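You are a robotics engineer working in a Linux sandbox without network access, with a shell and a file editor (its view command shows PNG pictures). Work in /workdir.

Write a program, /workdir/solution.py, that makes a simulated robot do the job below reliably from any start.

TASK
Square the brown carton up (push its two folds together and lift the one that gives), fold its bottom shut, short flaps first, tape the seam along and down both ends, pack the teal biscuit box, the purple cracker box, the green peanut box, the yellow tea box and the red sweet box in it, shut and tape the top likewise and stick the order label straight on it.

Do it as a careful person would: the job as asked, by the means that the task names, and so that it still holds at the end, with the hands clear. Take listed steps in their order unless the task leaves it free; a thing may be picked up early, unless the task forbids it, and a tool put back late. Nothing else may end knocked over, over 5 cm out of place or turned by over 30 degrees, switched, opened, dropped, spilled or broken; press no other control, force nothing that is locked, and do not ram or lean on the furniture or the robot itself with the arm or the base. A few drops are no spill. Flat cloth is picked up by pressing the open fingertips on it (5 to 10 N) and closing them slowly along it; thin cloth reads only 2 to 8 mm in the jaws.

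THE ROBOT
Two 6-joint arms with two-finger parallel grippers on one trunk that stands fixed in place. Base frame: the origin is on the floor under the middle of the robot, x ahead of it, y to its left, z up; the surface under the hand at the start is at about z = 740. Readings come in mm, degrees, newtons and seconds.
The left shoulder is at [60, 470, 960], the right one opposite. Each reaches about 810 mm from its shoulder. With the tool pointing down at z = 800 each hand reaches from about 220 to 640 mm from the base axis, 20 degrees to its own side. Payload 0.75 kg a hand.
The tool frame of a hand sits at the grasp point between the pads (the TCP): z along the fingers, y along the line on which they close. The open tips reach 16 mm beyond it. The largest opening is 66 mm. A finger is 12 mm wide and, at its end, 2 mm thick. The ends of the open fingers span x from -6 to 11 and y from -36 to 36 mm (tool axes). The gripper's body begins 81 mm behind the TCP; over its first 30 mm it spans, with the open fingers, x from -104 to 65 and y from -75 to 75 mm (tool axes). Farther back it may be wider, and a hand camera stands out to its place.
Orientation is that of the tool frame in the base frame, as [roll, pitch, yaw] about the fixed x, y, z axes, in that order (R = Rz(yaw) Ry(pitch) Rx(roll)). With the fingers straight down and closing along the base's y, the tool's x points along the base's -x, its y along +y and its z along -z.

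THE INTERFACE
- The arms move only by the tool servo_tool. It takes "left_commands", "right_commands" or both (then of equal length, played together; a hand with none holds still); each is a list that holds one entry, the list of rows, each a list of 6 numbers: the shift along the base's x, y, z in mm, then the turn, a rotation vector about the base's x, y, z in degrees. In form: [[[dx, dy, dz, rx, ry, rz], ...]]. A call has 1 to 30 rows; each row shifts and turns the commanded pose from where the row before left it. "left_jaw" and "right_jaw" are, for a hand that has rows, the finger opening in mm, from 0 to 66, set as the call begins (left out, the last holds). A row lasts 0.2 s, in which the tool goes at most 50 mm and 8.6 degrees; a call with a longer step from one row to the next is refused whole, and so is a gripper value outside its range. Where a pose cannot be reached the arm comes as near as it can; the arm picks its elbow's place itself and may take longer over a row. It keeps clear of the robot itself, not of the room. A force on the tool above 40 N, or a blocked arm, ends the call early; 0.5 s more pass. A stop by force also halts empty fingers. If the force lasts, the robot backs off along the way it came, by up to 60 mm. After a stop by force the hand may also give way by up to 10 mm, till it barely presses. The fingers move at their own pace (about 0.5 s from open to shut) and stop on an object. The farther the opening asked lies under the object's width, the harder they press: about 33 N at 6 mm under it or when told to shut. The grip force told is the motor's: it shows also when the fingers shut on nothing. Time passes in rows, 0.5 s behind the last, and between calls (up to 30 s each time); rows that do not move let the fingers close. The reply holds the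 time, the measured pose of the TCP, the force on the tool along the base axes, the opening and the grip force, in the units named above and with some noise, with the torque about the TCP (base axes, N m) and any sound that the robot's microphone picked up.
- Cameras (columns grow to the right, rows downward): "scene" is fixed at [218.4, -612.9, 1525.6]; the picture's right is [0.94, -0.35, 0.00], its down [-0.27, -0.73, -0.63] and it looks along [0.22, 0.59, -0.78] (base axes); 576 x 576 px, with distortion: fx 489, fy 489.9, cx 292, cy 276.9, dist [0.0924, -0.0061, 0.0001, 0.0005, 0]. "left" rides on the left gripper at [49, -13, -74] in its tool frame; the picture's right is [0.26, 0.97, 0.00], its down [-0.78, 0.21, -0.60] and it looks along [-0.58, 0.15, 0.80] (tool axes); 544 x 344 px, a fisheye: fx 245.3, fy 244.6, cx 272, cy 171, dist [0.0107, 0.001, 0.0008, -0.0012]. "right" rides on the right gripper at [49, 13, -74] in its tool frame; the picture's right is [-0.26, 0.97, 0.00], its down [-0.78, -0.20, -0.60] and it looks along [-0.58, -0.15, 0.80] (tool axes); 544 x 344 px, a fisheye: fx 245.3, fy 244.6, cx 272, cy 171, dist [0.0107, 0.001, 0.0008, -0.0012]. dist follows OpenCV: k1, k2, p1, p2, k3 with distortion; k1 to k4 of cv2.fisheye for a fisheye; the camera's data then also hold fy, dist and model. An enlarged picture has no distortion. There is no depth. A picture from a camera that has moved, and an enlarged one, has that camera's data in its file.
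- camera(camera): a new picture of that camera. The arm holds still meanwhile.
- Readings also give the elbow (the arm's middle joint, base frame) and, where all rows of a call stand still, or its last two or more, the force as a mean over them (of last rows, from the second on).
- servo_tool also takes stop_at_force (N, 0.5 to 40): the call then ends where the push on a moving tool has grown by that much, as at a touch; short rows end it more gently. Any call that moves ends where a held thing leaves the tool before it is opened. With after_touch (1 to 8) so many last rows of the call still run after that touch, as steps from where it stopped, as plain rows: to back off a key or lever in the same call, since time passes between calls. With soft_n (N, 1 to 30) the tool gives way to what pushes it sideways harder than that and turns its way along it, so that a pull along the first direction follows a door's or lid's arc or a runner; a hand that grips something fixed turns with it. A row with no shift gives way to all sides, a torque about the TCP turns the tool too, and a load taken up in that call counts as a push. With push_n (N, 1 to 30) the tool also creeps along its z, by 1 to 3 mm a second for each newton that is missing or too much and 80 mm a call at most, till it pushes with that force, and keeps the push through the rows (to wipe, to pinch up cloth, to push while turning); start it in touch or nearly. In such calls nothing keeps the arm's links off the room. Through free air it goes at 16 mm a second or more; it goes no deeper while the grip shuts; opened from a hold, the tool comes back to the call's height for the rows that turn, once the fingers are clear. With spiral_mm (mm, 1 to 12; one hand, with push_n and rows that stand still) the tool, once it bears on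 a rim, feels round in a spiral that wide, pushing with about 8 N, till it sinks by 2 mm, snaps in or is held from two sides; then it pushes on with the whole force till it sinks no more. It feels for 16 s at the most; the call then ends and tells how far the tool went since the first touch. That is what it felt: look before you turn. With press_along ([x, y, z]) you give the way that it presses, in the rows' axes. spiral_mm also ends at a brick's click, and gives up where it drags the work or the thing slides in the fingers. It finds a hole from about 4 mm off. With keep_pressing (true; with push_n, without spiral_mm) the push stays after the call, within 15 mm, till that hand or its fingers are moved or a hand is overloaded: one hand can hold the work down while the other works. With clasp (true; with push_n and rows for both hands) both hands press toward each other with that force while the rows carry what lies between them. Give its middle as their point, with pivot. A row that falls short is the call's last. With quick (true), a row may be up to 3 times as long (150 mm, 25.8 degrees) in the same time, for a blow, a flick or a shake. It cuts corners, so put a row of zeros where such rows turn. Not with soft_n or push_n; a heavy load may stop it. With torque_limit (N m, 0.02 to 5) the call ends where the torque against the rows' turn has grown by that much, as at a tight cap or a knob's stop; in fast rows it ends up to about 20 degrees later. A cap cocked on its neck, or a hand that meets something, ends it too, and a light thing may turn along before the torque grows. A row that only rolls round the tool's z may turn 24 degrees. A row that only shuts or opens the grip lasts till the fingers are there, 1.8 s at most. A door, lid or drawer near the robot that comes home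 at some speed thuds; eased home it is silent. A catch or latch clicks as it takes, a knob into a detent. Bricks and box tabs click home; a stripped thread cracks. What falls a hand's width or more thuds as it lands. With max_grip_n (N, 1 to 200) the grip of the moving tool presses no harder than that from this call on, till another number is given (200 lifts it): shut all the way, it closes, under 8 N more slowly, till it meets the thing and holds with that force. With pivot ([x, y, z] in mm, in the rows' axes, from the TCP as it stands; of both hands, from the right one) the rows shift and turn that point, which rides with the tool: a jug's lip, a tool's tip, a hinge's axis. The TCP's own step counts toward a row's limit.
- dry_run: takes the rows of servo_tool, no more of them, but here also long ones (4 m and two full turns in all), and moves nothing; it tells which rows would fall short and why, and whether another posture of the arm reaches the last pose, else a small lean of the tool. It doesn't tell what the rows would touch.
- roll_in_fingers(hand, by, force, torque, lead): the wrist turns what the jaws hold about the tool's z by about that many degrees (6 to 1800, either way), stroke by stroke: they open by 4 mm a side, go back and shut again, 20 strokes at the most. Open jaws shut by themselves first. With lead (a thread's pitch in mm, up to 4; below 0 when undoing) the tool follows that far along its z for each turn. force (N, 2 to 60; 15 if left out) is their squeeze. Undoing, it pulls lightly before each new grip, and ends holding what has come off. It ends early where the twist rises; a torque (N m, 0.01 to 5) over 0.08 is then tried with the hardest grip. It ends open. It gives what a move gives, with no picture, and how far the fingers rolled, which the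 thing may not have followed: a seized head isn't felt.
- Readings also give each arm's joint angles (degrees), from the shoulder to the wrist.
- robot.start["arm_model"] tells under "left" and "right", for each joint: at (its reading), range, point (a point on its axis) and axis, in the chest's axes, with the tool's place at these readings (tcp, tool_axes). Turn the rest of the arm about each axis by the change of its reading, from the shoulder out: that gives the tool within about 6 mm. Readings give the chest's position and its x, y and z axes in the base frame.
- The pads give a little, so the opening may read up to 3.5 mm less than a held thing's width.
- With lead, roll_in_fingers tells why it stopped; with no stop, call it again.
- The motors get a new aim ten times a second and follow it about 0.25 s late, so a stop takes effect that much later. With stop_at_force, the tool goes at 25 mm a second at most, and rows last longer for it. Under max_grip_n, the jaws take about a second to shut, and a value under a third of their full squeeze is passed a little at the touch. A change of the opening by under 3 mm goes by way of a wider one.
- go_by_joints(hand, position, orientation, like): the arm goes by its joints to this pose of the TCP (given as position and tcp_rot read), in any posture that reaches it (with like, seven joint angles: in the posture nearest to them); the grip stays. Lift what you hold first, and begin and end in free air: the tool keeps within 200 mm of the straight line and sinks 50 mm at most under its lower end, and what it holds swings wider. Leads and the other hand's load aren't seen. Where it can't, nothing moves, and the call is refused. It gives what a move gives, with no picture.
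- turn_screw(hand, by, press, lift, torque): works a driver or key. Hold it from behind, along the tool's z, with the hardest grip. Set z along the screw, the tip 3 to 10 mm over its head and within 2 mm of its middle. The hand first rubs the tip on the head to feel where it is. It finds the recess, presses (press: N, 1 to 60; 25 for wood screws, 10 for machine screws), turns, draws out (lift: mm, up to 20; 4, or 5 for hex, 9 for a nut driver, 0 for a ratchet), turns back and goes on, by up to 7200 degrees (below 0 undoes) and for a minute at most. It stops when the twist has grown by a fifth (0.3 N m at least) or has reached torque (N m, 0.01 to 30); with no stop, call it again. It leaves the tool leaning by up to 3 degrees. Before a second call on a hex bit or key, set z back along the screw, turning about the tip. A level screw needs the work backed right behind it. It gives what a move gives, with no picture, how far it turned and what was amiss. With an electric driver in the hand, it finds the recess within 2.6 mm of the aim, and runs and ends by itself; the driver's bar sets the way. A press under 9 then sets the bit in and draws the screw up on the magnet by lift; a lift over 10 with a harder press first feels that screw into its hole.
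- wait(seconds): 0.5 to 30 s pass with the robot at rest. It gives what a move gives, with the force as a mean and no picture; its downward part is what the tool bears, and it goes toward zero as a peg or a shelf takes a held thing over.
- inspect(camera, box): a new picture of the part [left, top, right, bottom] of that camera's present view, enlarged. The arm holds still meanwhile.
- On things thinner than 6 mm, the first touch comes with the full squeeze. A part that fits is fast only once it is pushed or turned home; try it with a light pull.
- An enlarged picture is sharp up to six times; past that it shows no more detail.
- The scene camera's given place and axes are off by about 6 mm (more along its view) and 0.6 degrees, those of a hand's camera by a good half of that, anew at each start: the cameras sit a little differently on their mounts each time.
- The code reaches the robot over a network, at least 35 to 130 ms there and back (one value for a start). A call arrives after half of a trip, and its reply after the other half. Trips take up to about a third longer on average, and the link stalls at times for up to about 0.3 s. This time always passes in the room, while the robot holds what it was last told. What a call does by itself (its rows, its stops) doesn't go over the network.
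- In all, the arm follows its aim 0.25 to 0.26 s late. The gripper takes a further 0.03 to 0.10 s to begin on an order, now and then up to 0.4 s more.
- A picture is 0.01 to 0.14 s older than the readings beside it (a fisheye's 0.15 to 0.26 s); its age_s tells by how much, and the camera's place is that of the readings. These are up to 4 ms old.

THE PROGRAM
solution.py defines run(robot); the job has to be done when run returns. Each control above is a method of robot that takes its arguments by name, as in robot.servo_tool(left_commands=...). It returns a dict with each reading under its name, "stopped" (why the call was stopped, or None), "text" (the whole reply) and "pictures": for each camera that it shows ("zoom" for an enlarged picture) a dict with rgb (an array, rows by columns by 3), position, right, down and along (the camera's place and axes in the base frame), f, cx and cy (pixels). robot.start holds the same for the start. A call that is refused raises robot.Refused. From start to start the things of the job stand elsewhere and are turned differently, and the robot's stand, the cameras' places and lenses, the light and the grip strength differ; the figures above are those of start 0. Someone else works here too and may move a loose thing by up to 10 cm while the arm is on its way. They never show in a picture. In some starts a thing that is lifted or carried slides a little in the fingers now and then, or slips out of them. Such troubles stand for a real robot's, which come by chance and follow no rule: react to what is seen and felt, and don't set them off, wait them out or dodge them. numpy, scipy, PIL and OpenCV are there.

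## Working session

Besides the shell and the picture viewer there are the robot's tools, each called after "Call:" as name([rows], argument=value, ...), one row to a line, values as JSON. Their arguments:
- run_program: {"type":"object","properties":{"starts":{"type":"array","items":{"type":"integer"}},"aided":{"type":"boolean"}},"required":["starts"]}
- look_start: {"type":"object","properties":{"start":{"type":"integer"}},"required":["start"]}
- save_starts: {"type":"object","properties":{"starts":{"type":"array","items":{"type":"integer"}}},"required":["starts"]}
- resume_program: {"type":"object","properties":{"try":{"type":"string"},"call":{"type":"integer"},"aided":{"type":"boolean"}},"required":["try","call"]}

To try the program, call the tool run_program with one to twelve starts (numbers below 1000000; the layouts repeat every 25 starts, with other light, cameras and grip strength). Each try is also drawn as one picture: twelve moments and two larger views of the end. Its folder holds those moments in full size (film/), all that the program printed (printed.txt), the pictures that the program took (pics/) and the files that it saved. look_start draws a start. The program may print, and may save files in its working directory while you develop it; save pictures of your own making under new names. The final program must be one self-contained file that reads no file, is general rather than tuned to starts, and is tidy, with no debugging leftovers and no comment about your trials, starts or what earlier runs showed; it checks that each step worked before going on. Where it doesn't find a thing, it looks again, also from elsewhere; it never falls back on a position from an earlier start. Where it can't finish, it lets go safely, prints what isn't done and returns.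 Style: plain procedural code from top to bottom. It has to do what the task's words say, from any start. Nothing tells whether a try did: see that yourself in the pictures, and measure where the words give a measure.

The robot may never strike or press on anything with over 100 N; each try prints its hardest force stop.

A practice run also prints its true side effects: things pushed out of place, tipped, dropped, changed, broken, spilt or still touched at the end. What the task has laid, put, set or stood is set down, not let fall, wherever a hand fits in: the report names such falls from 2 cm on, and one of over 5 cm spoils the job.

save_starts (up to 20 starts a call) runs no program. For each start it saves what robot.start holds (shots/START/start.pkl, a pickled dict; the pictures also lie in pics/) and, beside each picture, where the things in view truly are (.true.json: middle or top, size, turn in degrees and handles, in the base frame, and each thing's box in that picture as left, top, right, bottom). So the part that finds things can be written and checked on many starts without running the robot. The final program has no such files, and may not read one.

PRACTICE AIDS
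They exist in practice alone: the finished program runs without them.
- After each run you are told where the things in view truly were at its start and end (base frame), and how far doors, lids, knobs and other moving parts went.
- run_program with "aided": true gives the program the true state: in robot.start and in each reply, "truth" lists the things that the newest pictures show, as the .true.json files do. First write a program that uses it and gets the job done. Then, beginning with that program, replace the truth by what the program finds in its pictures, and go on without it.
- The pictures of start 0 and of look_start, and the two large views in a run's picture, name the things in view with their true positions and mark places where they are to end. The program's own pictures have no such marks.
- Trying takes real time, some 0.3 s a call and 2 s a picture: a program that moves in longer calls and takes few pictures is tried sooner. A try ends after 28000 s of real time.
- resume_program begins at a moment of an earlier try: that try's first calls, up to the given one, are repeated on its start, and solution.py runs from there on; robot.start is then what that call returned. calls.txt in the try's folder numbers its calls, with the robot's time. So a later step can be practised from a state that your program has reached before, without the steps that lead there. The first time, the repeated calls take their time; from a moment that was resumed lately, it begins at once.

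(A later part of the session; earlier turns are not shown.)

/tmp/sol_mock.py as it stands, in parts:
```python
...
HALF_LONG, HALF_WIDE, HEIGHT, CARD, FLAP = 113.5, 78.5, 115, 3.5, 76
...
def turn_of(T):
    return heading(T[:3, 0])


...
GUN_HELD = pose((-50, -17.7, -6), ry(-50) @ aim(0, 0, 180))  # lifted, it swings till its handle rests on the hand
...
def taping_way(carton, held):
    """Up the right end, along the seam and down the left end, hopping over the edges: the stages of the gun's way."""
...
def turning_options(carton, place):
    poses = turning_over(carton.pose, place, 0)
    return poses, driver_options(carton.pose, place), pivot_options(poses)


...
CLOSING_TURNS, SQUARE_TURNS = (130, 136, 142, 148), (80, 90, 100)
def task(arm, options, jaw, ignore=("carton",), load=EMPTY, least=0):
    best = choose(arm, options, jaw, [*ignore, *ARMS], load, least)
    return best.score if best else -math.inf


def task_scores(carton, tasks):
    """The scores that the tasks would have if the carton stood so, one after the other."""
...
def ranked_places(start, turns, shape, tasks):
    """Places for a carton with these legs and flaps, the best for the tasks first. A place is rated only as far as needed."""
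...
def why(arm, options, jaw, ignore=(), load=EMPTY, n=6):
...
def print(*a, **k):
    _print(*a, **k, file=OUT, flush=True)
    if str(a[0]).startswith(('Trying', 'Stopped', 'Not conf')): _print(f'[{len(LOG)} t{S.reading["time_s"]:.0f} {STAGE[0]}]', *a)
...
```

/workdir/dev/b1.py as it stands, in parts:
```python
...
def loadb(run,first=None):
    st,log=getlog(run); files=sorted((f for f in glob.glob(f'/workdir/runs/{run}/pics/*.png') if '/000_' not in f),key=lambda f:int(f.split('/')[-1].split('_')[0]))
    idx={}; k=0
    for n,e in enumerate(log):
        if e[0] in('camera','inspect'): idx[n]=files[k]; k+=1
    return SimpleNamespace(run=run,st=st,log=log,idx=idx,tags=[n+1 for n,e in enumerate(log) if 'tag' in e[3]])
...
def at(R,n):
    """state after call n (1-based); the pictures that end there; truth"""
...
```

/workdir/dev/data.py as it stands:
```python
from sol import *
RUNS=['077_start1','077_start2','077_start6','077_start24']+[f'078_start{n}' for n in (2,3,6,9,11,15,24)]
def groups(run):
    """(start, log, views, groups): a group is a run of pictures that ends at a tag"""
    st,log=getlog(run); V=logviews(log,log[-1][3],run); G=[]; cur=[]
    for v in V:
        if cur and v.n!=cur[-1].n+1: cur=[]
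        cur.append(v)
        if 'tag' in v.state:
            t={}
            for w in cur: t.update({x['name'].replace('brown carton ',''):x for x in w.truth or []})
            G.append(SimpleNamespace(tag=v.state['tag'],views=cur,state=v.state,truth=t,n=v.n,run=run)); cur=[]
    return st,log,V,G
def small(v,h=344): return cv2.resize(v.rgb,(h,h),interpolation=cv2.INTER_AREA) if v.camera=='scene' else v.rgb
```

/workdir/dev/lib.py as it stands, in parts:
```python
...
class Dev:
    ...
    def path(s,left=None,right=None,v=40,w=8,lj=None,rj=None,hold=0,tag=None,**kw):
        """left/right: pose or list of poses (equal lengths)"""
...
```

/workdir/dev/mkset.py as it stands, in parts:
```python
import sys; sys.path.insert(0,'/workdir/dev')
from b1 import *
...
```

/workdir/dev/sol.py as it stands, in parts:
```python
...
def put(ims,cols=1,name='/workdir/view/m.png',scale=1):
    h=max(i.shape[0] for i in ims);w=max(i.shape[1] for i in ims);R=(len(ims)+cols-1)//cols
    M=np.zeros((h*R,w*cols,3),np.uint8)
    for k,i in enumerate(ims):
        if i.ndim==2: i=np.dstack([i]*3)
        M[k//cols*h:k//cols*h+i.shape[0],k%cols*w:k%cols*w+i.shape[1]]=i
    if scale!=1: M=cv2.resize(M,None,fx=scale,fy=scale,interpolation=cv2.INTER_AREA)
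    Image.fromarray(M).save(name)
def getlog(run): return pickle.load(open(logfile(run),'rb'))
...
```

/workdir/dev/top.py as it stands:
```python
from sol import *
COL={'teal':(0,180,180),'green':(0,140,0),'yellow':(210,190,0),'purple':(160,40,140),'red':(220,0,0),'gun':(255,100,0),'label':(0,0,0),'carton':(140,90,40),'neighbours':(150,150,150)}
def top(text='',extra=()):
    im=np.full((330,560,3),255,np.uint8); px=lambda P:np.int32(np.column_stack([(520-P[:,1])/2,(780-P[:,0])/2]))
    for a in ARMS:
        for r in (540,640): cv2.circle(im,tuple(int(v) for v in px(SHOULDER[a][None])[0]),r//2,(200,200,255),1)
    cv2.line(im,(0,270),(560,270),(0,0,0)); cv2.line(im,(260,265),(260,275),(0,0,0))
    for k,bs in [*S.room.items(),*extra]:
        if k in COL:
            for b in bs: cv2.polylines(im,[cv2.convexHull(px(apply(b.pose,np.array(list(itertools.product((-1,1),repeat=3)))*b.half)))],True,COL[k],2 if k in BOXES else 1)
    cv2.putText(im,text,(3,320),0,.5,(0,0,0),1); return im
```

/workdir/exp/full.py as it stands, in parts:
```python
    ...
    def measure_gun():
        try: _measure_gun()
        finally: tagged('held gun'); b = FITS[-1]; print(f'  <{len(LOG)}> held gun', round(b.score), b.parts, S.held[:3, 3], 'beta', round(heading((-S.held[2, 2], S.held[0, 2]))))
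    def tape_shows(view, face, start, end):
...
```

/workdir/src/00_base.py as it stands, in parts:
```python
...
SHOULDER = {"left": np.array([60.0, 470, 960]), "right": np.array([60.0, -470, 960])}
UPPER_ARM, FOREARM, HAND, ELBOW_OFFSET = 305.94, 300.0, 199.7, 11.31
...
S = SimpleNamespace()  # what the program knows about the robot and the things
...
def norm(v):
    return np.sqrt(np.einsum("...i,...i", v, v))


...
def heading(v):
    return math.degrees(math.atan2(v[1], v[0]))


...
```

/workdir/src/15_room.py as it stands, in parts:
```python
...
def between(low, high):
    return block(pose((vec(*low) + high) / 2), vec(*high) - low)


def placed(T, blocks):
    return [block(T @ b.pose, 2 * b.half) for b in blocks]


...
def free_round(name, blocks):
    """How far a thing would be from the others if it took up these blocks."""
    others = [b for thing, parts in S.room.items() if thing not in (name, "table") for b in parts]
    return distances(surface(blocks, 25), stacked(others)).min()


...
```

View /workdir/view/m.png

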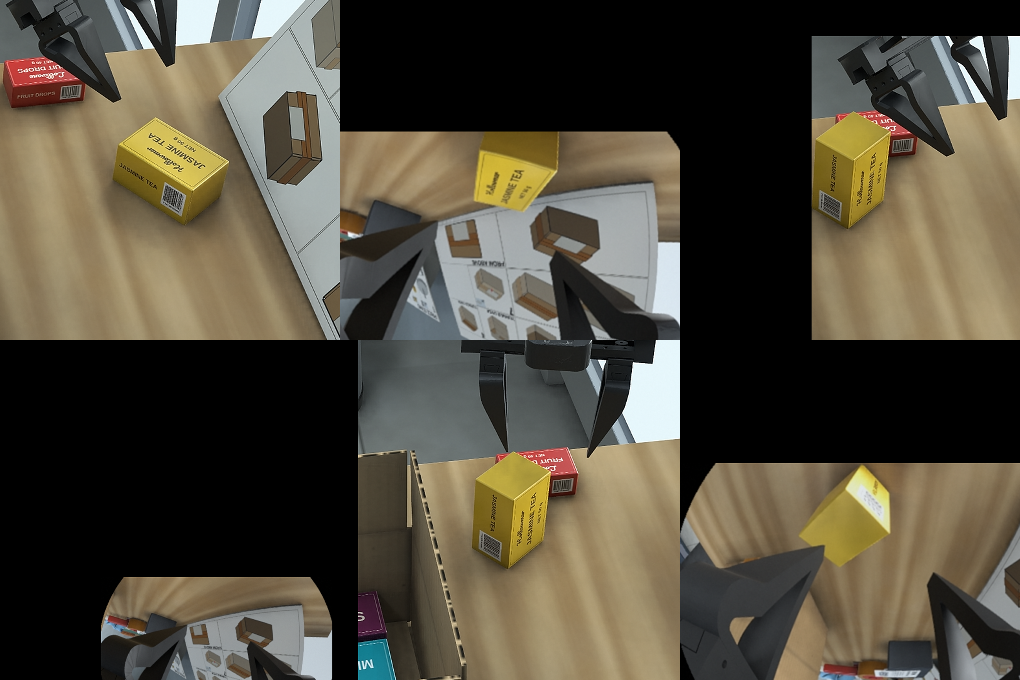

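```bash
cd /workdir; cat > /tmp/v7.py <<'E'
import sys; sys.path.insert(0,'/workdir/dev')
from b1 import *
from top import top
R=loadb('080_start107'); at(R,742); c=S.carton
def reach(c,h): return {k:round(max(norm(T[:3,3]-T[:3,2]*HAND-SHOULDER['right']) for T in v)) for k,v in vars(taping_way(c,h)).items()}
print(reach(c,GUN_HELD)); print(reach(c,S.held)); print(list(task_scores(c,taping_tasks)) if 'gun' in S.room else '')
H=[]
for run in ['079_start106','079_start108','079_start119','079_start123','080_start104','080_start105','080_start107','080_start110']:
    st,log=getlog(run); H+=[log[n+1][3]['held'] for n,e in enumerate(log[:-1]) if e[3].get('tag')=='held gun']
print(len(H),np.percentile([max(reach(c,h).values()) for h in H],(0,10,50,90,100)))
print(np.percentile([[*h[:3,3],heading((-h[2,2],h[0,2]))] for h in H],(0,10,50,90,100),axis=0))
R=loadb('080_start104'); at(R,255); c=S.carton; ims=[top('104')]; put(ims)
t0=time.time()
for k,p in enumerate(ranked_places(c.pose,CLOSING_TURNS+SQUARE_TURNS,(0,),packing_tasks)):
    poses,dr,pv=turning_options(c,p); swept=[b for C in poses[1:-2] for b in placed(C,[between((-HALF_LONG,-105,-125),(HALF_LONG,105,0))])]
    if k%8==0: print(k,p[:2,3],round(turn_of(p)),'free %.0f'%free_round('carton',swept),'L %.0f R %.0f'%(task('left',dr,60),task('right',pv,0,least=3)))
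    if k==0: why('left',dr,60,['carton'],n=2); why('right',pv,0,['carton'],n=3)
    if k>50: break
E
timeout 200 python3 -W ignore /tmp/v7.py
```

```text
{'start': 516, 'first_end': 511, 'hop_up': 520, 'first_half': 500, 'second_half': 488, 'hop_down': 595, 'last_end': 586, 'cut': 562, 'away': 565}
{'start': 531, 'first_end': 526, 'hop_up': 536, 'first_half': 516, 'second_half': 504, 'hop_down': 611, 'last_end': 602, 'cut': 578, 'away': 581}

56 [592.  597.5 603.  611.  624. ]
[[-62.2 -19.  -16.4  47.8]
 [-56.4 -18.1 -11.9  49.5]
 [-51.1 -17.7  -8.8  51.6]
 [-44.7 -17.4  -6.3  53.4]
 [-43.5 -17.2  -4.2  55.2]]
0 [375. -10.] 80 free -9 L 23 R -inf
    23: ease 22 q [  23   27  103 -117  -83 -147]..[ 83  40 134  84 -43 -24] bench 14
    26: ease 22 q [  23   24  103 -117  -83 -147]..[ 80  40 134 107 -36 -24] 
    1: ease 4 q [  16   10   27 -112  -97   -6]..[ 53  69 143  12 -41  81] 
    2: ease 0 q [  16   10   24 -112  -97   54]..[ 53  71 143  11 -42 143] 
    3: ease -16 q [ 16  11  23  68  42 -65]..[ 53  71 143 191  97  22] gun 6
8 [415.  30.] 100 free -9 L 15 R -inf
16 [415.  70.] 136 free -9 L -inf R -inf
24 [415.  90.] 100 free -9 L 12 R -inf
32 [395.  70.] 80 free -9 L 15 R -inf
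40 [375.  10.] 80 free -9 L 16 R -inf
48 [435.  90.] 100 free -9 L 13 R -inf
```

View /workdir/view/m.png

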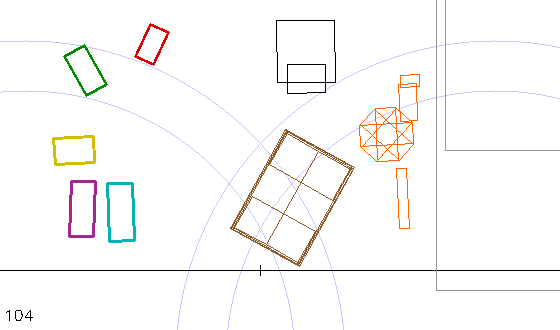

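```bash
cd /workdir && wc -l src/*.py && cat tools/edit1.py && cat tools/build.py && cat exp/full.py
```

```text
   201 src/00_base.py
   170 src/10_robot.py
   284 src/15_room.py
   242 src/20_calib.py
    88 src/30_things.py
   159 src/33_match.py
   206 src/35_find.py
   271 src/40_square.py
    91 src/60_flaps.py
   168 src/70_tape.py
    86 src/75_flip.py
   234 src/80_pack.py
    93 src/85_label.py
   140 src/88_places.py
   158 src/90_run.py
  2591 total
def sub(f,a,b,n=1):
    s=open(f).read(); assert a in s,(f,a); open(f,'w').write(s.replace(a,b) if n==0 else s.replace(a,b,n))
def cut(f,a,b,new):
    """replaces from a up to (not including) b; b None = end"""
    s=open(f).read(); i=s.index(a); j=len(s) if b is None else s.index(b,i+1); open(f,'w').write(s[:i]+new+s[j:])
"""build.py [exp file]: solution.py = src/* (+ dev tail + experiment)"""
import sys,glob
src=''.join(open(f).read() for f in sorted(glob.glob('/workdir/src/*.py')))
if len(sys.argv)>1: src+=open('/workdir/dev/tail.py').read()+open('/workdir/dev/stubs.py').read()+'\n\n'+open(sys.argv[1]).read()
open('/workdir/solution.py','w').write(src)
import traceback, time, os
IS_MOCK = os.getcwd() == '/tmp'
OUT = open(f'/tmp/mm{sys.argv[1]}' if IS_MOCK else 'marks.txt', 'w')
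CAP = 2100
_print = print
def print(*a, **k):
    _print(*a, **k, file=OUT, flush=True)
    if str(a[0]).startswith(('Trying', 'Stopped', 'Not conf')): _print(f'[{len(LOG)} t{S.reading["time_s"]:.0f} {STAGE[0]}]', *a)
class Cap(Exception): pass
_call2 = call
def call(name, **kw):
    r = _call2(name, **kw)
    if r.get('time_s', 0) > CAP and not CAPPED: CAPPED.append(1); raise Cap()
    return r
CAPPED = []
def tagged(tag):
    if not MOCK[0]: LOG[-1][3]['tag'] = tag
def state(c): return f"{c.pose[:2, 3].round()} h{turn_of(c.pose):.0f} " + (f'angle {c.angle:.0f}' if c.legs is None else f'legs {c.legs} {[round(a) for a in c.flaps]}')
if IS_MOCK:
    def find_everything():
        layout_room(int(sys.argv[1])); S.scene = look('scene'); choose_parking(S.scene.pose[:3, 3], S.middle); both(*S.parking.values())
    def spot(name, views, span=NEARBY, doubt=False):
        if name == 'carton': S.rivals = []
        return span != (14, 14)
    def likeliest_carton(*a): return SimpleNamespace(rival=False)
    def sights_of(*a): return []
    def views_of(point, size): S.robot.t += 1.2; return []
    def measure_gun(): S.robot.t += 1.2
    def bare_places(): return []
    def lies_in_carton(name, views): return True
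    def label_is_straight(): return True
    def touch_down(t): return dict.fromkeys(t, 0)
    FD = [400]
    def finger_distance():
        FD[0] -= 3
        return FD[0]
else:
    _spot, _fit, _measure_gun, _tape_shows, _colour_area, _calibrate = spot, fit, measure_gun, tape_shows, colour_area, calibrate
    FITS = []
    def fit(*a, **k):
        r = _fit(*a, **k); FITS.append(r); return r
    def calibrate(views):
        b = _calibrate(views); print('inliers', np.bincount(b.view[b.errors < 1.2])); return b
    def spot(name, views, span=NEARBY, doubt=False):
        FITS.clear(); t0 = time.process_time(); before = S.place[name]; r = _spot(name, views, span, doubt); tagged(name); b = best_of(FITS)
        o = f"  <{len(LOG)}> {name} {''.join(v.camera[0] for v in views[:4])} {'ok' if r else 'NO'} {[round(f.score) for f in FITS]} {' '.join(f'{p[0]:.2f}/{p[1]:.1f}' for p in b.parts)} "
        o += state(S.carton) if name == 'carton' else f"{S.place[name][:2, 3].round()} h{turn_of(S.place[name]):.0f}" + (' SIDE' if name in BOXES and S.sizes[name][2] != BOXES[name][2] else '')
        d = difference(before, S.place[name]); o += f' moved {d[0]:.0f},{d[1]:.0f},{d[5]:.0f}'
        try:
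            c = true_carton() if name == 'carton' else None; T = c.pose if c else true_place(name); d = difference(T, S.place[name])
            o += f' err {d[0]:.0f},{d[1]:.0f},{wrap(d[5], 180):.1f}' + (' TRUE' + state(c).split(']', 1)[1] if c else '')
        except Exception: pass
        print(o, f'{time.process_time() - t0:.1f}s'); return r
    def measure_gun():
        try: _measure_gun()
        finally: tagged('held gun'); b = FITS[-1]; print(f'  <{len(LOG)}> held gun', round(b.score), b.parts, S.held[:3, 3], 'beta', round(heading((-S.held[2, 2], S.held[0, 2]))))
    def tape_shows(view, face, start, end):
        r = _tape_shows(view, face, start, end); print('     tape', view.camera, face[:3, 3].round(), r and round(r, 2)); return r
    def colour_area(view, kind, T, half):
        r = _colour_area(view, kind, T, half); print('     area', view.camera, kind, round(r)); return r
    _lis = label_is_straight
    def label_is_straight():
        r = _lis(); b = FITS[-1]; print('label', r, b.score, b.parts, apply(inverse(S.carton.pose), b.pose[:3, 3]), round(turn_of(b.pose) - turn_of(S.carton.pose), 1)); return r
def logged(name):
    f = globals()[name]
    def g(*a, **k):
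        print(f'== {name} {[x for x in a if isinstance(x, (str, int))]} call {len(LOG)} t {S.reading["time_s"]:.0f} cpu {time.process_time():.0f}')
        STAGE[0] = name
        r = f(*a, **k)
        if name == 'pull_nearer' and r: print('   -> pulled to', S.place[a[0]][:2, 3], round(turn_of(S.place[a[0]])))
        if name.endswith('place'): print('   ->', r[:2, 3], round(turn_of(r)))
        return r
    globals()[name] = g
STAGE = ['']
for name in ('square_up clear_left_fold drag_tube stand_up best_place fold_short_flap fold_long_flap hold_flaps fetch_gun tape_seam put_gun_back turn_over slide_carton '
             'pack_box pick_box put_box pull_nearer peel_label lay_label smooth_label recover peer').split(): logged(name)
def guarded(f, *a):
    try: f(*a); _print('end', S.reading['time_s'], 'cpu', round(time.process_time()), 'in', STAGE[0])
    except Exception as e:
        traceback.print_exc(file=OUT); _print('FAILED in', STAGE[0], 'call', len(LOG), 't', S.reading['time_s'], repr(e))
    if not MOCK[0]: close_up(middle_of('carton'), 480)
_run = run
def run(robot):
    if not MOCK[0]: note(robot.start)
    guarded(_run, robot)
```

```bash
cd /workdir && cat src/00_base.py src/30_things.py src/33_match.py
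```

```text
"""Erects a carton, tapes its bottom, packs five boxes, tapes its top and labels it.

Units are mm, degrees and newtons. A pose is a 4x4 matrix in the base frame.
"""
import contextlib
import functools
import heapq
import itertools
import math
import re
from types import SimpleNamespace

import cv2
import numpy as np
from scipy.sparse import coo_matrix
from scipy.sparse.csgraph import connected_components, dijkstra
from scipy.spatial import cKDTree
from scipy.spatial.transform import Rotation

TABLE = 740.0
ARMS = ("left", "right")
MIRROR = {"left": -1.0, "right": 1.0}
SHOULDER = {"left": np.array([60.0, 470, 960]), "right": np.array([60.0, -470, 960])}
UPPER_ARM, FOREARM, HAND, ELBOW_OFFSET = 305.94, 300.0, 199.7, 11.31
JOINT_LOW = np.array([-175, -104, ELBOW_OFFSET, -175, -105, -175.0])
JOINT_HIGH = np.array([175, 72.5, 168, 175, 112, 175.0])
STIFFNESS = np.array([62, 220, 230, 60, 100, 20.0])  # N m per radian
SAG = np.array([0, 0.15, 0.15, 0.68, 0.43, 0])  # degrees per N m of the arm's own weight
FRICTION = np.array([0.18, 0.5, 0.42, 0.25, 0.2, 0.25])  # degrees of lag
LOAD_FRICTION = np.array([0, 0.04, 0, 0, 0, 0])  # degrees of lag per N m
FINGERTIP = np.array([2.5, 0, 16])
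UP = np.array([0, 0, 1.0])
PARK = np.array([5, -48, 136, 0, 72, 0.0])
EMPTY = SimpleNamespace(name=None, blocks=[], points=np.zeros((0, 3)), weight=0, centre=np.zeros(3), contact=FINGERTIP, seat=0)

S = SimpleNamespace()  # what the program knows about the robot and the things


class Trouble(Exception):
    """A step did not work out."""


# ---------------------------------------------------------------- geometry

def vec(*values):
    return np.array(values, float)


def unit(v):
    return np.asarray(v, float) / norm(v)[..., None]


def norm(v):
    return np.sqrt(np.einsum("...i,...i", v, v))


def sin(angle):
    return math.sin(math.radians(angle))


def cos(angle):
    return math.cos(math.radians(angle))


def wrap(angle, period=360):
    return (angle + period / 2) % period - period / 2


def heading(v):
    return math.degrees(math.atan2(v[1], v[0]))


def rx(a):
    return np.array([[1, 0, 0], [0, cos(a), -sin(a)], [0, sin(a), cos(a)]])


def ry(a):
    return np.array([[cos(a), 0, sin(a)], [0, 1, 0], [-sin(a), 0, cos(a)]])


def rz(a):
    return np.array([[cos(a), -sin(a), 0], [sin(a), cos(a), 0], [0, 0, 1]])


def rotation(rotvec):
    return cv2.Rodrigues(np.radians(np.asarray(rotvec, float)))[0]


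def rotvec(R):
    return np.degrees(cv2.Rodrigues(R)[0][:, 0])


def pose(p=(0, 0, 0), R=np.eye(3)):
    T = np.zeros((4, 4))
    T[:3, :3], T[:3, 3], T[3, 3] = R, p, 1
    return T


def inverse(T):
    return pose(-T[:3, :3].T @ T[:3, 3], T[:3, :3].T)


def apply(T, points):
    return np.asarray(points, float) @ T[:3, :3].T + T[:3, 3]


def shifted(T, v):
    return pose(T[:3, 3] + v, T[:3, :3])


def about(point, R):
    """The turn R about a point."""
    return pose(point - R @ np.asarray(point, float), R)


def frame(z, y):
    x = unit(np.cross(y, z))
    return np.column_stack([x, np.cross(unit(z), x), unit(z)])


def difference(T0, T1):
    return np.concatenate([T1[:3, 3] - T0[:3, 3], rotvec(T1[:3, :3] @ T0[:3, :3].T)])


def stepped(T, step):
    return pose(T[:3, 3] + step[:3], rotation(step[3:]) @ T[:3, :3])


def aim(towards, tilt, roll=0):
    """Fingers leaning by tilt from straight down; at roll 0 they close level, camera underneath."""
    return rz(towards) @ ry(-tilt) @ np.diag([-1.0, 1, -1]) @ rz(roll)


def tip(point, R, local=FINGERTIP):
    """The tool pose that has the middle between the fingertips, or another point of the hand, at this point."""
    return pose(point - R @ local, R)


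# ---------------------------------------------------------------- kinematics

def chain(arm, q):
    """The tool pose, and a point on each joint's axis with that axis."""
    s = MIRROR[arm]
    R1 = rz(s * q[0])
    R2 = R1 @ ry(q[1])
    R3 = R2 @ ry(q[2])
    R4 = R3 @ rz(s * q[3])
    R6 = R4 @ ry(q[4]) @ rz(s * q[5])
    elbow = SHOULDER[arm] + R2 @ vec(60, 0, 300)
    wrist = elbow + R3[:, 2] * FOREARM
    points = np.array([SHOULDER[arm], SHOULDER[arm], elbow, wrist, wrist, wrist])
    axes = np.array([s * UP, R1[:, 1], R1[:, 1], s * R3[:, 2], R4[:, 1], s * R6[:, 2]])
    return pose(wrist + R6[:, 2] * HAND, R6), points, axes


def forward(arm, q):
    return chain(arm, q)[0]


def solutions(arm, T):
    """The joint angles for a tool pose, with the wrist bent either way."""
    s = MIRROR[arm]
    x, y, z = (T[:3, 3] - T[:3, 2] * HAND - SHOULDER[arm]).tolist()
    c = (x * x + y * y + z * z - UPPER_ARM ** 2 - FOREARM ** 2) / (2 * UPPER_ARM * FOREARM)
    if abs(c) > 1:
        return []
    swing, bend = heading((x, y)), math.degrees(math.acos(c))
    lean = heading((z, math.hypot(x, y))) - heading((UPPER_ARM + FOREARM * c, FOREARM * sin(bend)))
    M = (ry(-lean - bend) @ rz(-swing) @ T[:3, :3]).tolist()
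    q4, q6 = heading((M[0][2], M[1][2])), heading((-M[2][0], M[2][1]))
    q5 = math.degrees(math.acos(min(1, max(-1, M[2][2]))))
    base = (s * swing, lean - ELBOW_OFFSET, bend + ELBOW_OFFSET)
    return [vec(*base, s * q4, q5, s * q6), vec(*base, s * wrap(q4 + 180), -q5, s * wrap(q6 + 180))]


def nearest(arm, T, q):
    """The joint angles for a tool pose that follow on from q, or None."""
    if not (options := solutions(arm, T)):
        return None
    changes = wrap(np.array(options) - q)
    return q + changes[np.abs(changes).sum(1).argmin()]


def margin(q):
    """How far the joints are from their limits."""
    return min((q - JOINT_LOW).min(), (JOINT_HIGH - q).min())


def torques(arm, q, force, local):
    """The joint torques (N m) with which a point of the hand presses with this force."""
    T, points, axes = chain(arm, q)
    return (np.cross(apply(T, local) - points, force) * axes).sum(1) / 1000


def weight_torques(arm, q):
    T, points, axes = chain(arm, q)
    shoulder, elbow, wrist = points[1:4]
    masses = ((7.8, shoulder + 0.7 * (elbow - shoulder), 2), (7.4, elbow + 0.55 * (wrist - elbow), 3),
              (7.6, apply(T, (-7, 0, -104)), 6))
    return sum((np.cross(at - points, UP * newtons) * axes).sum(1) * (np.arange(6) < joints)
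               for newtons, at, joints in masses) / 1000


# ---------------------------------------------------------------- the things
# A standing carton's frame lies on the table under its middle: u (x) along it to the left, v (y) towards the robot.

HALF_LONG, HALF_WIDE, HEIGHT, CARD, FLAP = 113.5, 78.5, 115, 3.5, 76
LEGS = 74  # how much higher it stands while it is bottom up, on its open top flaps
RIGHT_END, LEFT_END, NEAR, FAR = range(4)
SPRUNG_BACK = 52  # the angle at which a long flap rests once it has been folded
SIDES = ((180, 111.75, 109, 144), (0, 111.75, 109, 144), (90, 76.75, 113, 214), (-90, 76.75, 113, 214))  # way out, reach, hinge height, width
BOXES = {"teal": vec(115, 50, 36), "green": vec(90, 45, 34), "yellow": vec(80, 52, 42),
         "purple": vec(110, 48, 40), "red": vec(70, 40, 26)}  # in the best order for packing
LABEL, LABEL_HEIGHT = vec(114, 76), 815
ROLL, ROLLER, ROLLER_RADIUS, GUN_HEIGHT = vec(35.5, 8.5, 0), vec(141.5, -50.5, 0), 12, 769
GUN = [block(pose(ROLL - UP * 2, rz(a)), (106, 42, 54)) for a in (0, 45, 90, 135)] + [
    between((-154, -28, -15), (-33, -7, 15)), between((129, -62, -29), (153, -24, 29)), between((60, -55, -29), (135, -20, 25))]
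FEEDER = [between((-36, -58, -75), (88, 58, 0)), between((-57, -38, -2), (0, 38, 0))]  # in the label's frame, which overhangs at -x


def on_table(x, y, turn, height=0):
    return pose((x, y, TABLE + height), rz(turn))


def turn_of(T):
    return heading(T[:3, 0])


def lying(T, angle):
    """A lying carton's frame is on the table under its lowest wall, with x towards its top end and y towards the left fold.

    Its angle is that of the short walls: 2 when flat, 90 when square.
    """
    return SimpleNamespace(pose=T, angle=angle, legs=None)


def standing(T, legs, flaps=(0, 0, 0, 0)):
    return SimpleNamespace(pose=T, legs=legs, flaps=list(flaps))


def changed(thing, **fields):
    return SimpleNamespace(**{**vars(thing), **fields})


def with_flaps(carton, angles):
    return changed(carton, flaps=[angles.get(side, angle) for side, angle in enumerate(carton.flaps)])


def flap_frame(carton, side, angle):
    """On the middle of a flap's hinge: x out of its outer face, z towards its free edge."""
    way_out, reach, height, _ = SIDES[side]
    return carton.pose @ pose(UP * (carton.legs + height), rz(way_out)) @ pose((reach, 0, 0), ry(-angle))


def tube_blocks(tube):
    rise = vec(0, -cos(tube.angle), sin(tube.angle)) * 150
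    corners, blocks = [vec(0, 110, CARD), vec(0, -110, CARD), vec(0, -110, CARD) + rise, vec(0, 110, CARD) + rise], []
    for a, b in zip(corners, corners[1:] + corners[:1]):
        wall = tube.pose @ pose((a + b) / 2, frame((1, 0, 0), a - b))
        for along, length, slit in ((0, HEIGHT - 8, 0), (-92.5, 78, 6), (92.5, 78, 6)):
            blocks.append(block(wall @ pose((CARD / 2, 0, along)), (CARD, norm(b - a) - slit, length)))
    return blocks


def carton_blocks(carton):
    """The carton's sheets of card, each with x outwards."""
    if carton.legs is None:
        return tube_blocks(carton)
    blocks = [block(carton.pose @ pose(UP * (carton.legs + CARD), ry(90)), (2 * CARD, 2 * HALF_WIDE, 2 * HALF_LONG))]
    for side, angle in enumerate(carton.flaps):
        height, width = carton.legs + SIDES[side][2], SIDES[side][3]
        blocks.append(block(flap_frame(carton, side, 0) @ pose(-UP * height / 2), (CARD, width + 13, height)))
        blocks.append(block(flap_frame(carton, side, angle) @ pose(UP * FLAP / 2), (CARD, width, FLAP)))
    return blocks


def note_carton(carton):
    S.carton, S.place["carton"], S.room["carton"] = carton, carton.pose, carton_blocks(carton)


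def note_place(name, T):
    S.place[name] = T
    S.room[name] = [block(T, S.sizes[name])] if name in BOXES else placed(T, GUN if name == "gun" else FEEDER)


def note_neighbours():
    """The things of another job stand to the right of the gun: a low tray in front, taller parts behind it."""
    y = S.place["gun"][1, 3]
    S.room["neighbours"] = [between((200, -1200, 700), (900, y - 90, 792)), between((480, -1200, 700), (900, y - 108, 862))]


# ---------------------------------------------------------------- matching a model of a thing to pictures

WOOD = vec(170, 138, 99)
HUES = {"teal": (183, 24, 0.10), "green": (120, 50, 0.07), "yellow": (48, 12, 0.20), "purple": (334, 25, 0.08),
        "red": (5, 15, 0.18), "tape": (29, 12, 0.48), "card": (31, 12, 0.16)}  # hue, its tolerance, least saturation
BUDGET, BEAM = 250000, 6


def balance_colours(views, middle):
    """Each camera's gains are to give the table the colour of its wood."""
    table = np.array(list(itertools.product(range(280, 640, 15), middle + np.arange(-300, 301, 15), [TABLE])))
    colours = {view.camera: [] for view in views}
    for view in views:
        pixels = project(view, table)
        colours[view.camera].extend(sample(view.rgb, pixels)[sample(view.free, pixels, cv2.INTER_NEAREST) > 0])
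    S.gains = {camera: WOOD / np.median(seen, 0) for camera, seen in colours.items()}


def picture_map(view, kind, shrink):
    """For the picture, shrunk by this factor: its edges' structure tensor, or how much each pixel has of a colour."""
    def ramp(values, low, high):
        return np.clip((values - low) / (high - low), 0, 1)

    def shrunk(image):
        return cv2.GaussianBlur(cv2.resize(image, None, fx=1 / shrink, fy=1 / shrink, interpolation=cv2.INTER_AREA), (0, 0), 0.8)

    if (kind, shrink) in view.maps:
        return view.maps[kind, shrink]
    rgb = np.float32(view.rgb * S.gains[view.camera])
    if kind == "edges":
        logs = np.log(shrunk(rgb) + 25)
        logs = 2.5 * logs - 1.5 * logs.mean(2, keepdims=True)
        gx, gy = (cv2.Sobel(logs, cv2.CV_32F, *axis, scale=1 / 8) for axis in ((1, 0), (0, 1)))
        image = np.dstack([(gx * gx).mean(2), (gx * gy).mean(2), (gy * gy).mean(2)])
        if shrink > 1:
            image = 0.4 * image + 0.5 * shrink * shrunk(picture_map(view, kind, 1))
    else:
        hue, saturation, value = cv2.split(cv2.cvtColor(cv2.GaussianBlur(rgb, (0, 0), 0.8), cv2.COLOR_RGB2HSV))
        saturation *= value / (value + 25)
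        if kind in HUES:
            middle, tolerance, least = HUES[kind]
            image = shrunk(ramp(np.abs(wrap(hue - middle)), tolerance, 0.6 * tolerance) * ramp(saturation, least, least + 0.08))
        else:
            image = shrunk(ramp(saturation, 0.28, 0.18) * (ramp(value, 120, 170) if kind == "white" else ramp(value, 135, 95)))
    view.maps[kind, shrink] = image
    return image


def line(a, b, step=7):
    """Marks on an edge: pairs of points a millimetre apart."""
    count = math.ceil(norm(b - a) / step)
    points = a + (b - a) * ((np.arange(count) + 0.5) / count)[:, None]
    return np.stack([points, points + unit(b - a)], 1)


def outline(blocks, step=7):
    corners = np.array(list(itertools.product((-1, 1), repeat=3)))
    return np.vstack([line(*apply(b.pose, np.array([p, q]) * b.half), step) for b in blocks
                      for p, q in itertools.combinations(corners, 2) if (p != q).sum() == 1 and norm((p - q) * b.half) > 9])


def rectangle(T, half, step):
    corners = apply(T, [(x * half[0], y * half[1], 0) for x, y in ((1, 1), (-1, 1), (-1, -1), (1, -1), (1, 1))])
    return np.vstack([line(a, b, step) for a, b in itertools.pairwise(corners)])


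def ring(middle, radius, count=36):
    return np.array([[middle + rz(a + da)[:, 0] * radius for da in (0, 57 / radius)] for a in np.arange(count) * 360 / count])


def model_of(blocks, edges, *patches):
    """What a thing looks like. A patch is a colour, what a point is worth with that colour and without it, and the points."""
    parts = [("edges", (0.75, -0.25), edges)] + [(kind, worth, points[:, None]) for kind, worth, points in patches]
    return SimpleNamespace(blocks=blocks, parts=parts)


def depth_map(view, blocks):
    """How far a quarter-size picture sees before the fingers, an arm or one of the blocks gets in the way."""
    if "depth" not in view.maps:
        free = view.free[2::4, 2::4]
        directions = local_rays(view, np.dstack(np.meshgrid(*(np.arange(n) * 4 + 1.5 for n in free.shape[::-1]))))
        view.maps["depth"] = directions, free * first_hit(np.zeros(3), directions, placed(inverse(view.pose), view.arms))
    directions, depth = view.maps["depth"]
    return np.float32(np.minimum(depth, first_hit(np.zeros(3), directions, placed(inverse(view.pose), blocks))))


def sights_of(views, name):
    """The views, each with how far it sees among the things other than this one."""
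    others = [b for thing, blocks in S.room.items() if thing not in (name, "table", "bench", "poster", "neighbours") for b in blocks]
    others += [b for arm in ARMS if S.load[arm].name != name for b in placed(where(arm), S.load[arm].blocks)]
    return [SimpleNamespace(view=view, depth=depth_map(view, others) + 5) for view in views]


def in_sight(sight, points):
    depth = sample(sight.depth, project(sight.view, points) / 4 - 0.375, cv2.INTER_NEAREST)
    return depth > norm(points - sight.view.pose[:3, 3])


def evidence(sight, model, poses, blur, every=1, first=0):
    """For each part of the model, in each of the poses: how well each of its marks shows, and whether it is in sight."""
    view, found = sight.view, []
    eyes = np.einsum("ni,nij->nj", view.pose[:3, 3] - poses[:, :3, 3], poses[:, :3, :3])[:, None]
    shrink = 2 ** int(np.clip(round(math.log2(blur * view.focal[0] / np.median(norm(eyes)) / 2)), 0, 3))
    for kind, _, marks in model.parts:
        marks = marks[97 * first % min(every, len(marks))::every]
        pixels = project(view, marks.reshape(-1, 3) @ poses[:, :3, :3].transpose(0, 2, 1) + poses[:, None, :3, 3])
        pixels, distance = pixels.reshape(len(poses), *marks.shape[:2], 2), norm(marks[:, 0] - eyes)
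        at = pixels[:, :, 0] + 0.5
        clear = (sample(sight.depth, at / 4 - 0.5, cv2.INTER_NEAREST) > distance) & ~hidden(eyes, marks[:, 0], model.blocks, 2)
        shows = sample(picture_map(view, kind, shrink), at / shrink - 0.5)
        if kind == "edges":
            (c, s), (xx, xy, yy) = np.moveaxis(pixels[:, :, 1] - pixels[:, :, 0], -1, 0), np.moveaxis(shows, -1, 0)
            along = np.abs(xx * c * c + 2 * xy * c * s + yy * s * s) / (c * c + s * s + 1e-9)
            across = np.maximum(np.sqrt(np.abs(xx + yy - along)) - 2 * np.sqrt(along), 0)
            shows = across / (across + 0.025)
        found.append((shows, clear))
    return found


def scores(sights, model, poses, blur):
    """The more poses there are, the fewer of the marks are used."""
    every = math.ceil(len(sights) * min(len(poses) * sum(len(marks) for *_, marks in model.parts) / BUDGET, 25))
    return every * np.concatenate([
        sum(((without + (worth - without) * shows) * clear).sum(1) for k, sight in enumerate(sights)
            for (_, (worth, without), _), (shows, clear) in zip(model.parts, evidence(sight, model, some, blur, every, k)))
        for some in np.array_split(poses, math.ceil(len(poses) / 4000))])


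def appraise(sights, model, T):
    """For each part of the model in this pose: how well it shows on average, and how many times over it is in sight."""
    parts = zip(*(evidence(sight, model, T[None], 2) for sight in sights))
    return [vec(np.sum(shows * clear) / max(np.sum(clear), 1), np.sum(clear) / clear.shape[-1])
            for shows, clear in (map(np.array, zip(*part)) for part in parts)]


def fit(sights, model, guess, span, step=14, plane=np.eye(4)):
    """The model's best pose within span (x, y, turn) of the guess. It moves in this plane of its own frame."""
    def poses(moves):
        T, c, s = np.tile(np.eye(4), (len(moves), 1, 1)), np.cos(np.radians(moves[:, 2])), np.sin(np.radians(moves[:, 2]))
        T[:, :2, 3], T[:, 0, 0], T[:, 0, 1], T[:, 1, 0], T[:, 1, 1] = moves[:, :2], c, -s, s, c
        return guess @ plane @ T @ inverse(plane)

    def merits(moves, blur):
        return scores(sights, model, poses(moves), blur) - np.minimum(norm(moves[:, :2]) / 10, 8)

    steps = step * vec(1, 1, 57 / norm(model.parts[0][2][:, 0, :2]).max())
    moves = np.array(list(itertools.product(*(np.arange(-n, n + 1) for n in np.round(span / steps))))) * steps
    while len(moves) > 600:
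        moves = moves[np.argsort(-merits(moves, step))[:len(moves) // 4]]
    for level in itertools.count():
        merit = merits(moves, steps[0])
        best = moves[np.argsort(-merit)[:max(2, 3 * BEAM >> level)]]
        if steps[0] < 1:
            return SimpleNamespace(pose=poses(best)[0], score=merit.max(), parts=appraise(sights, model, poses(best)[0]))
        steps /= 2
        nearby = np.array(list(itertools.product((-1, 0, 1), repeat=3)))
        moves = np.unique(np.round(best[:, None] / steps + nearby).reshape(-1, 3), axis=0) * steps
```

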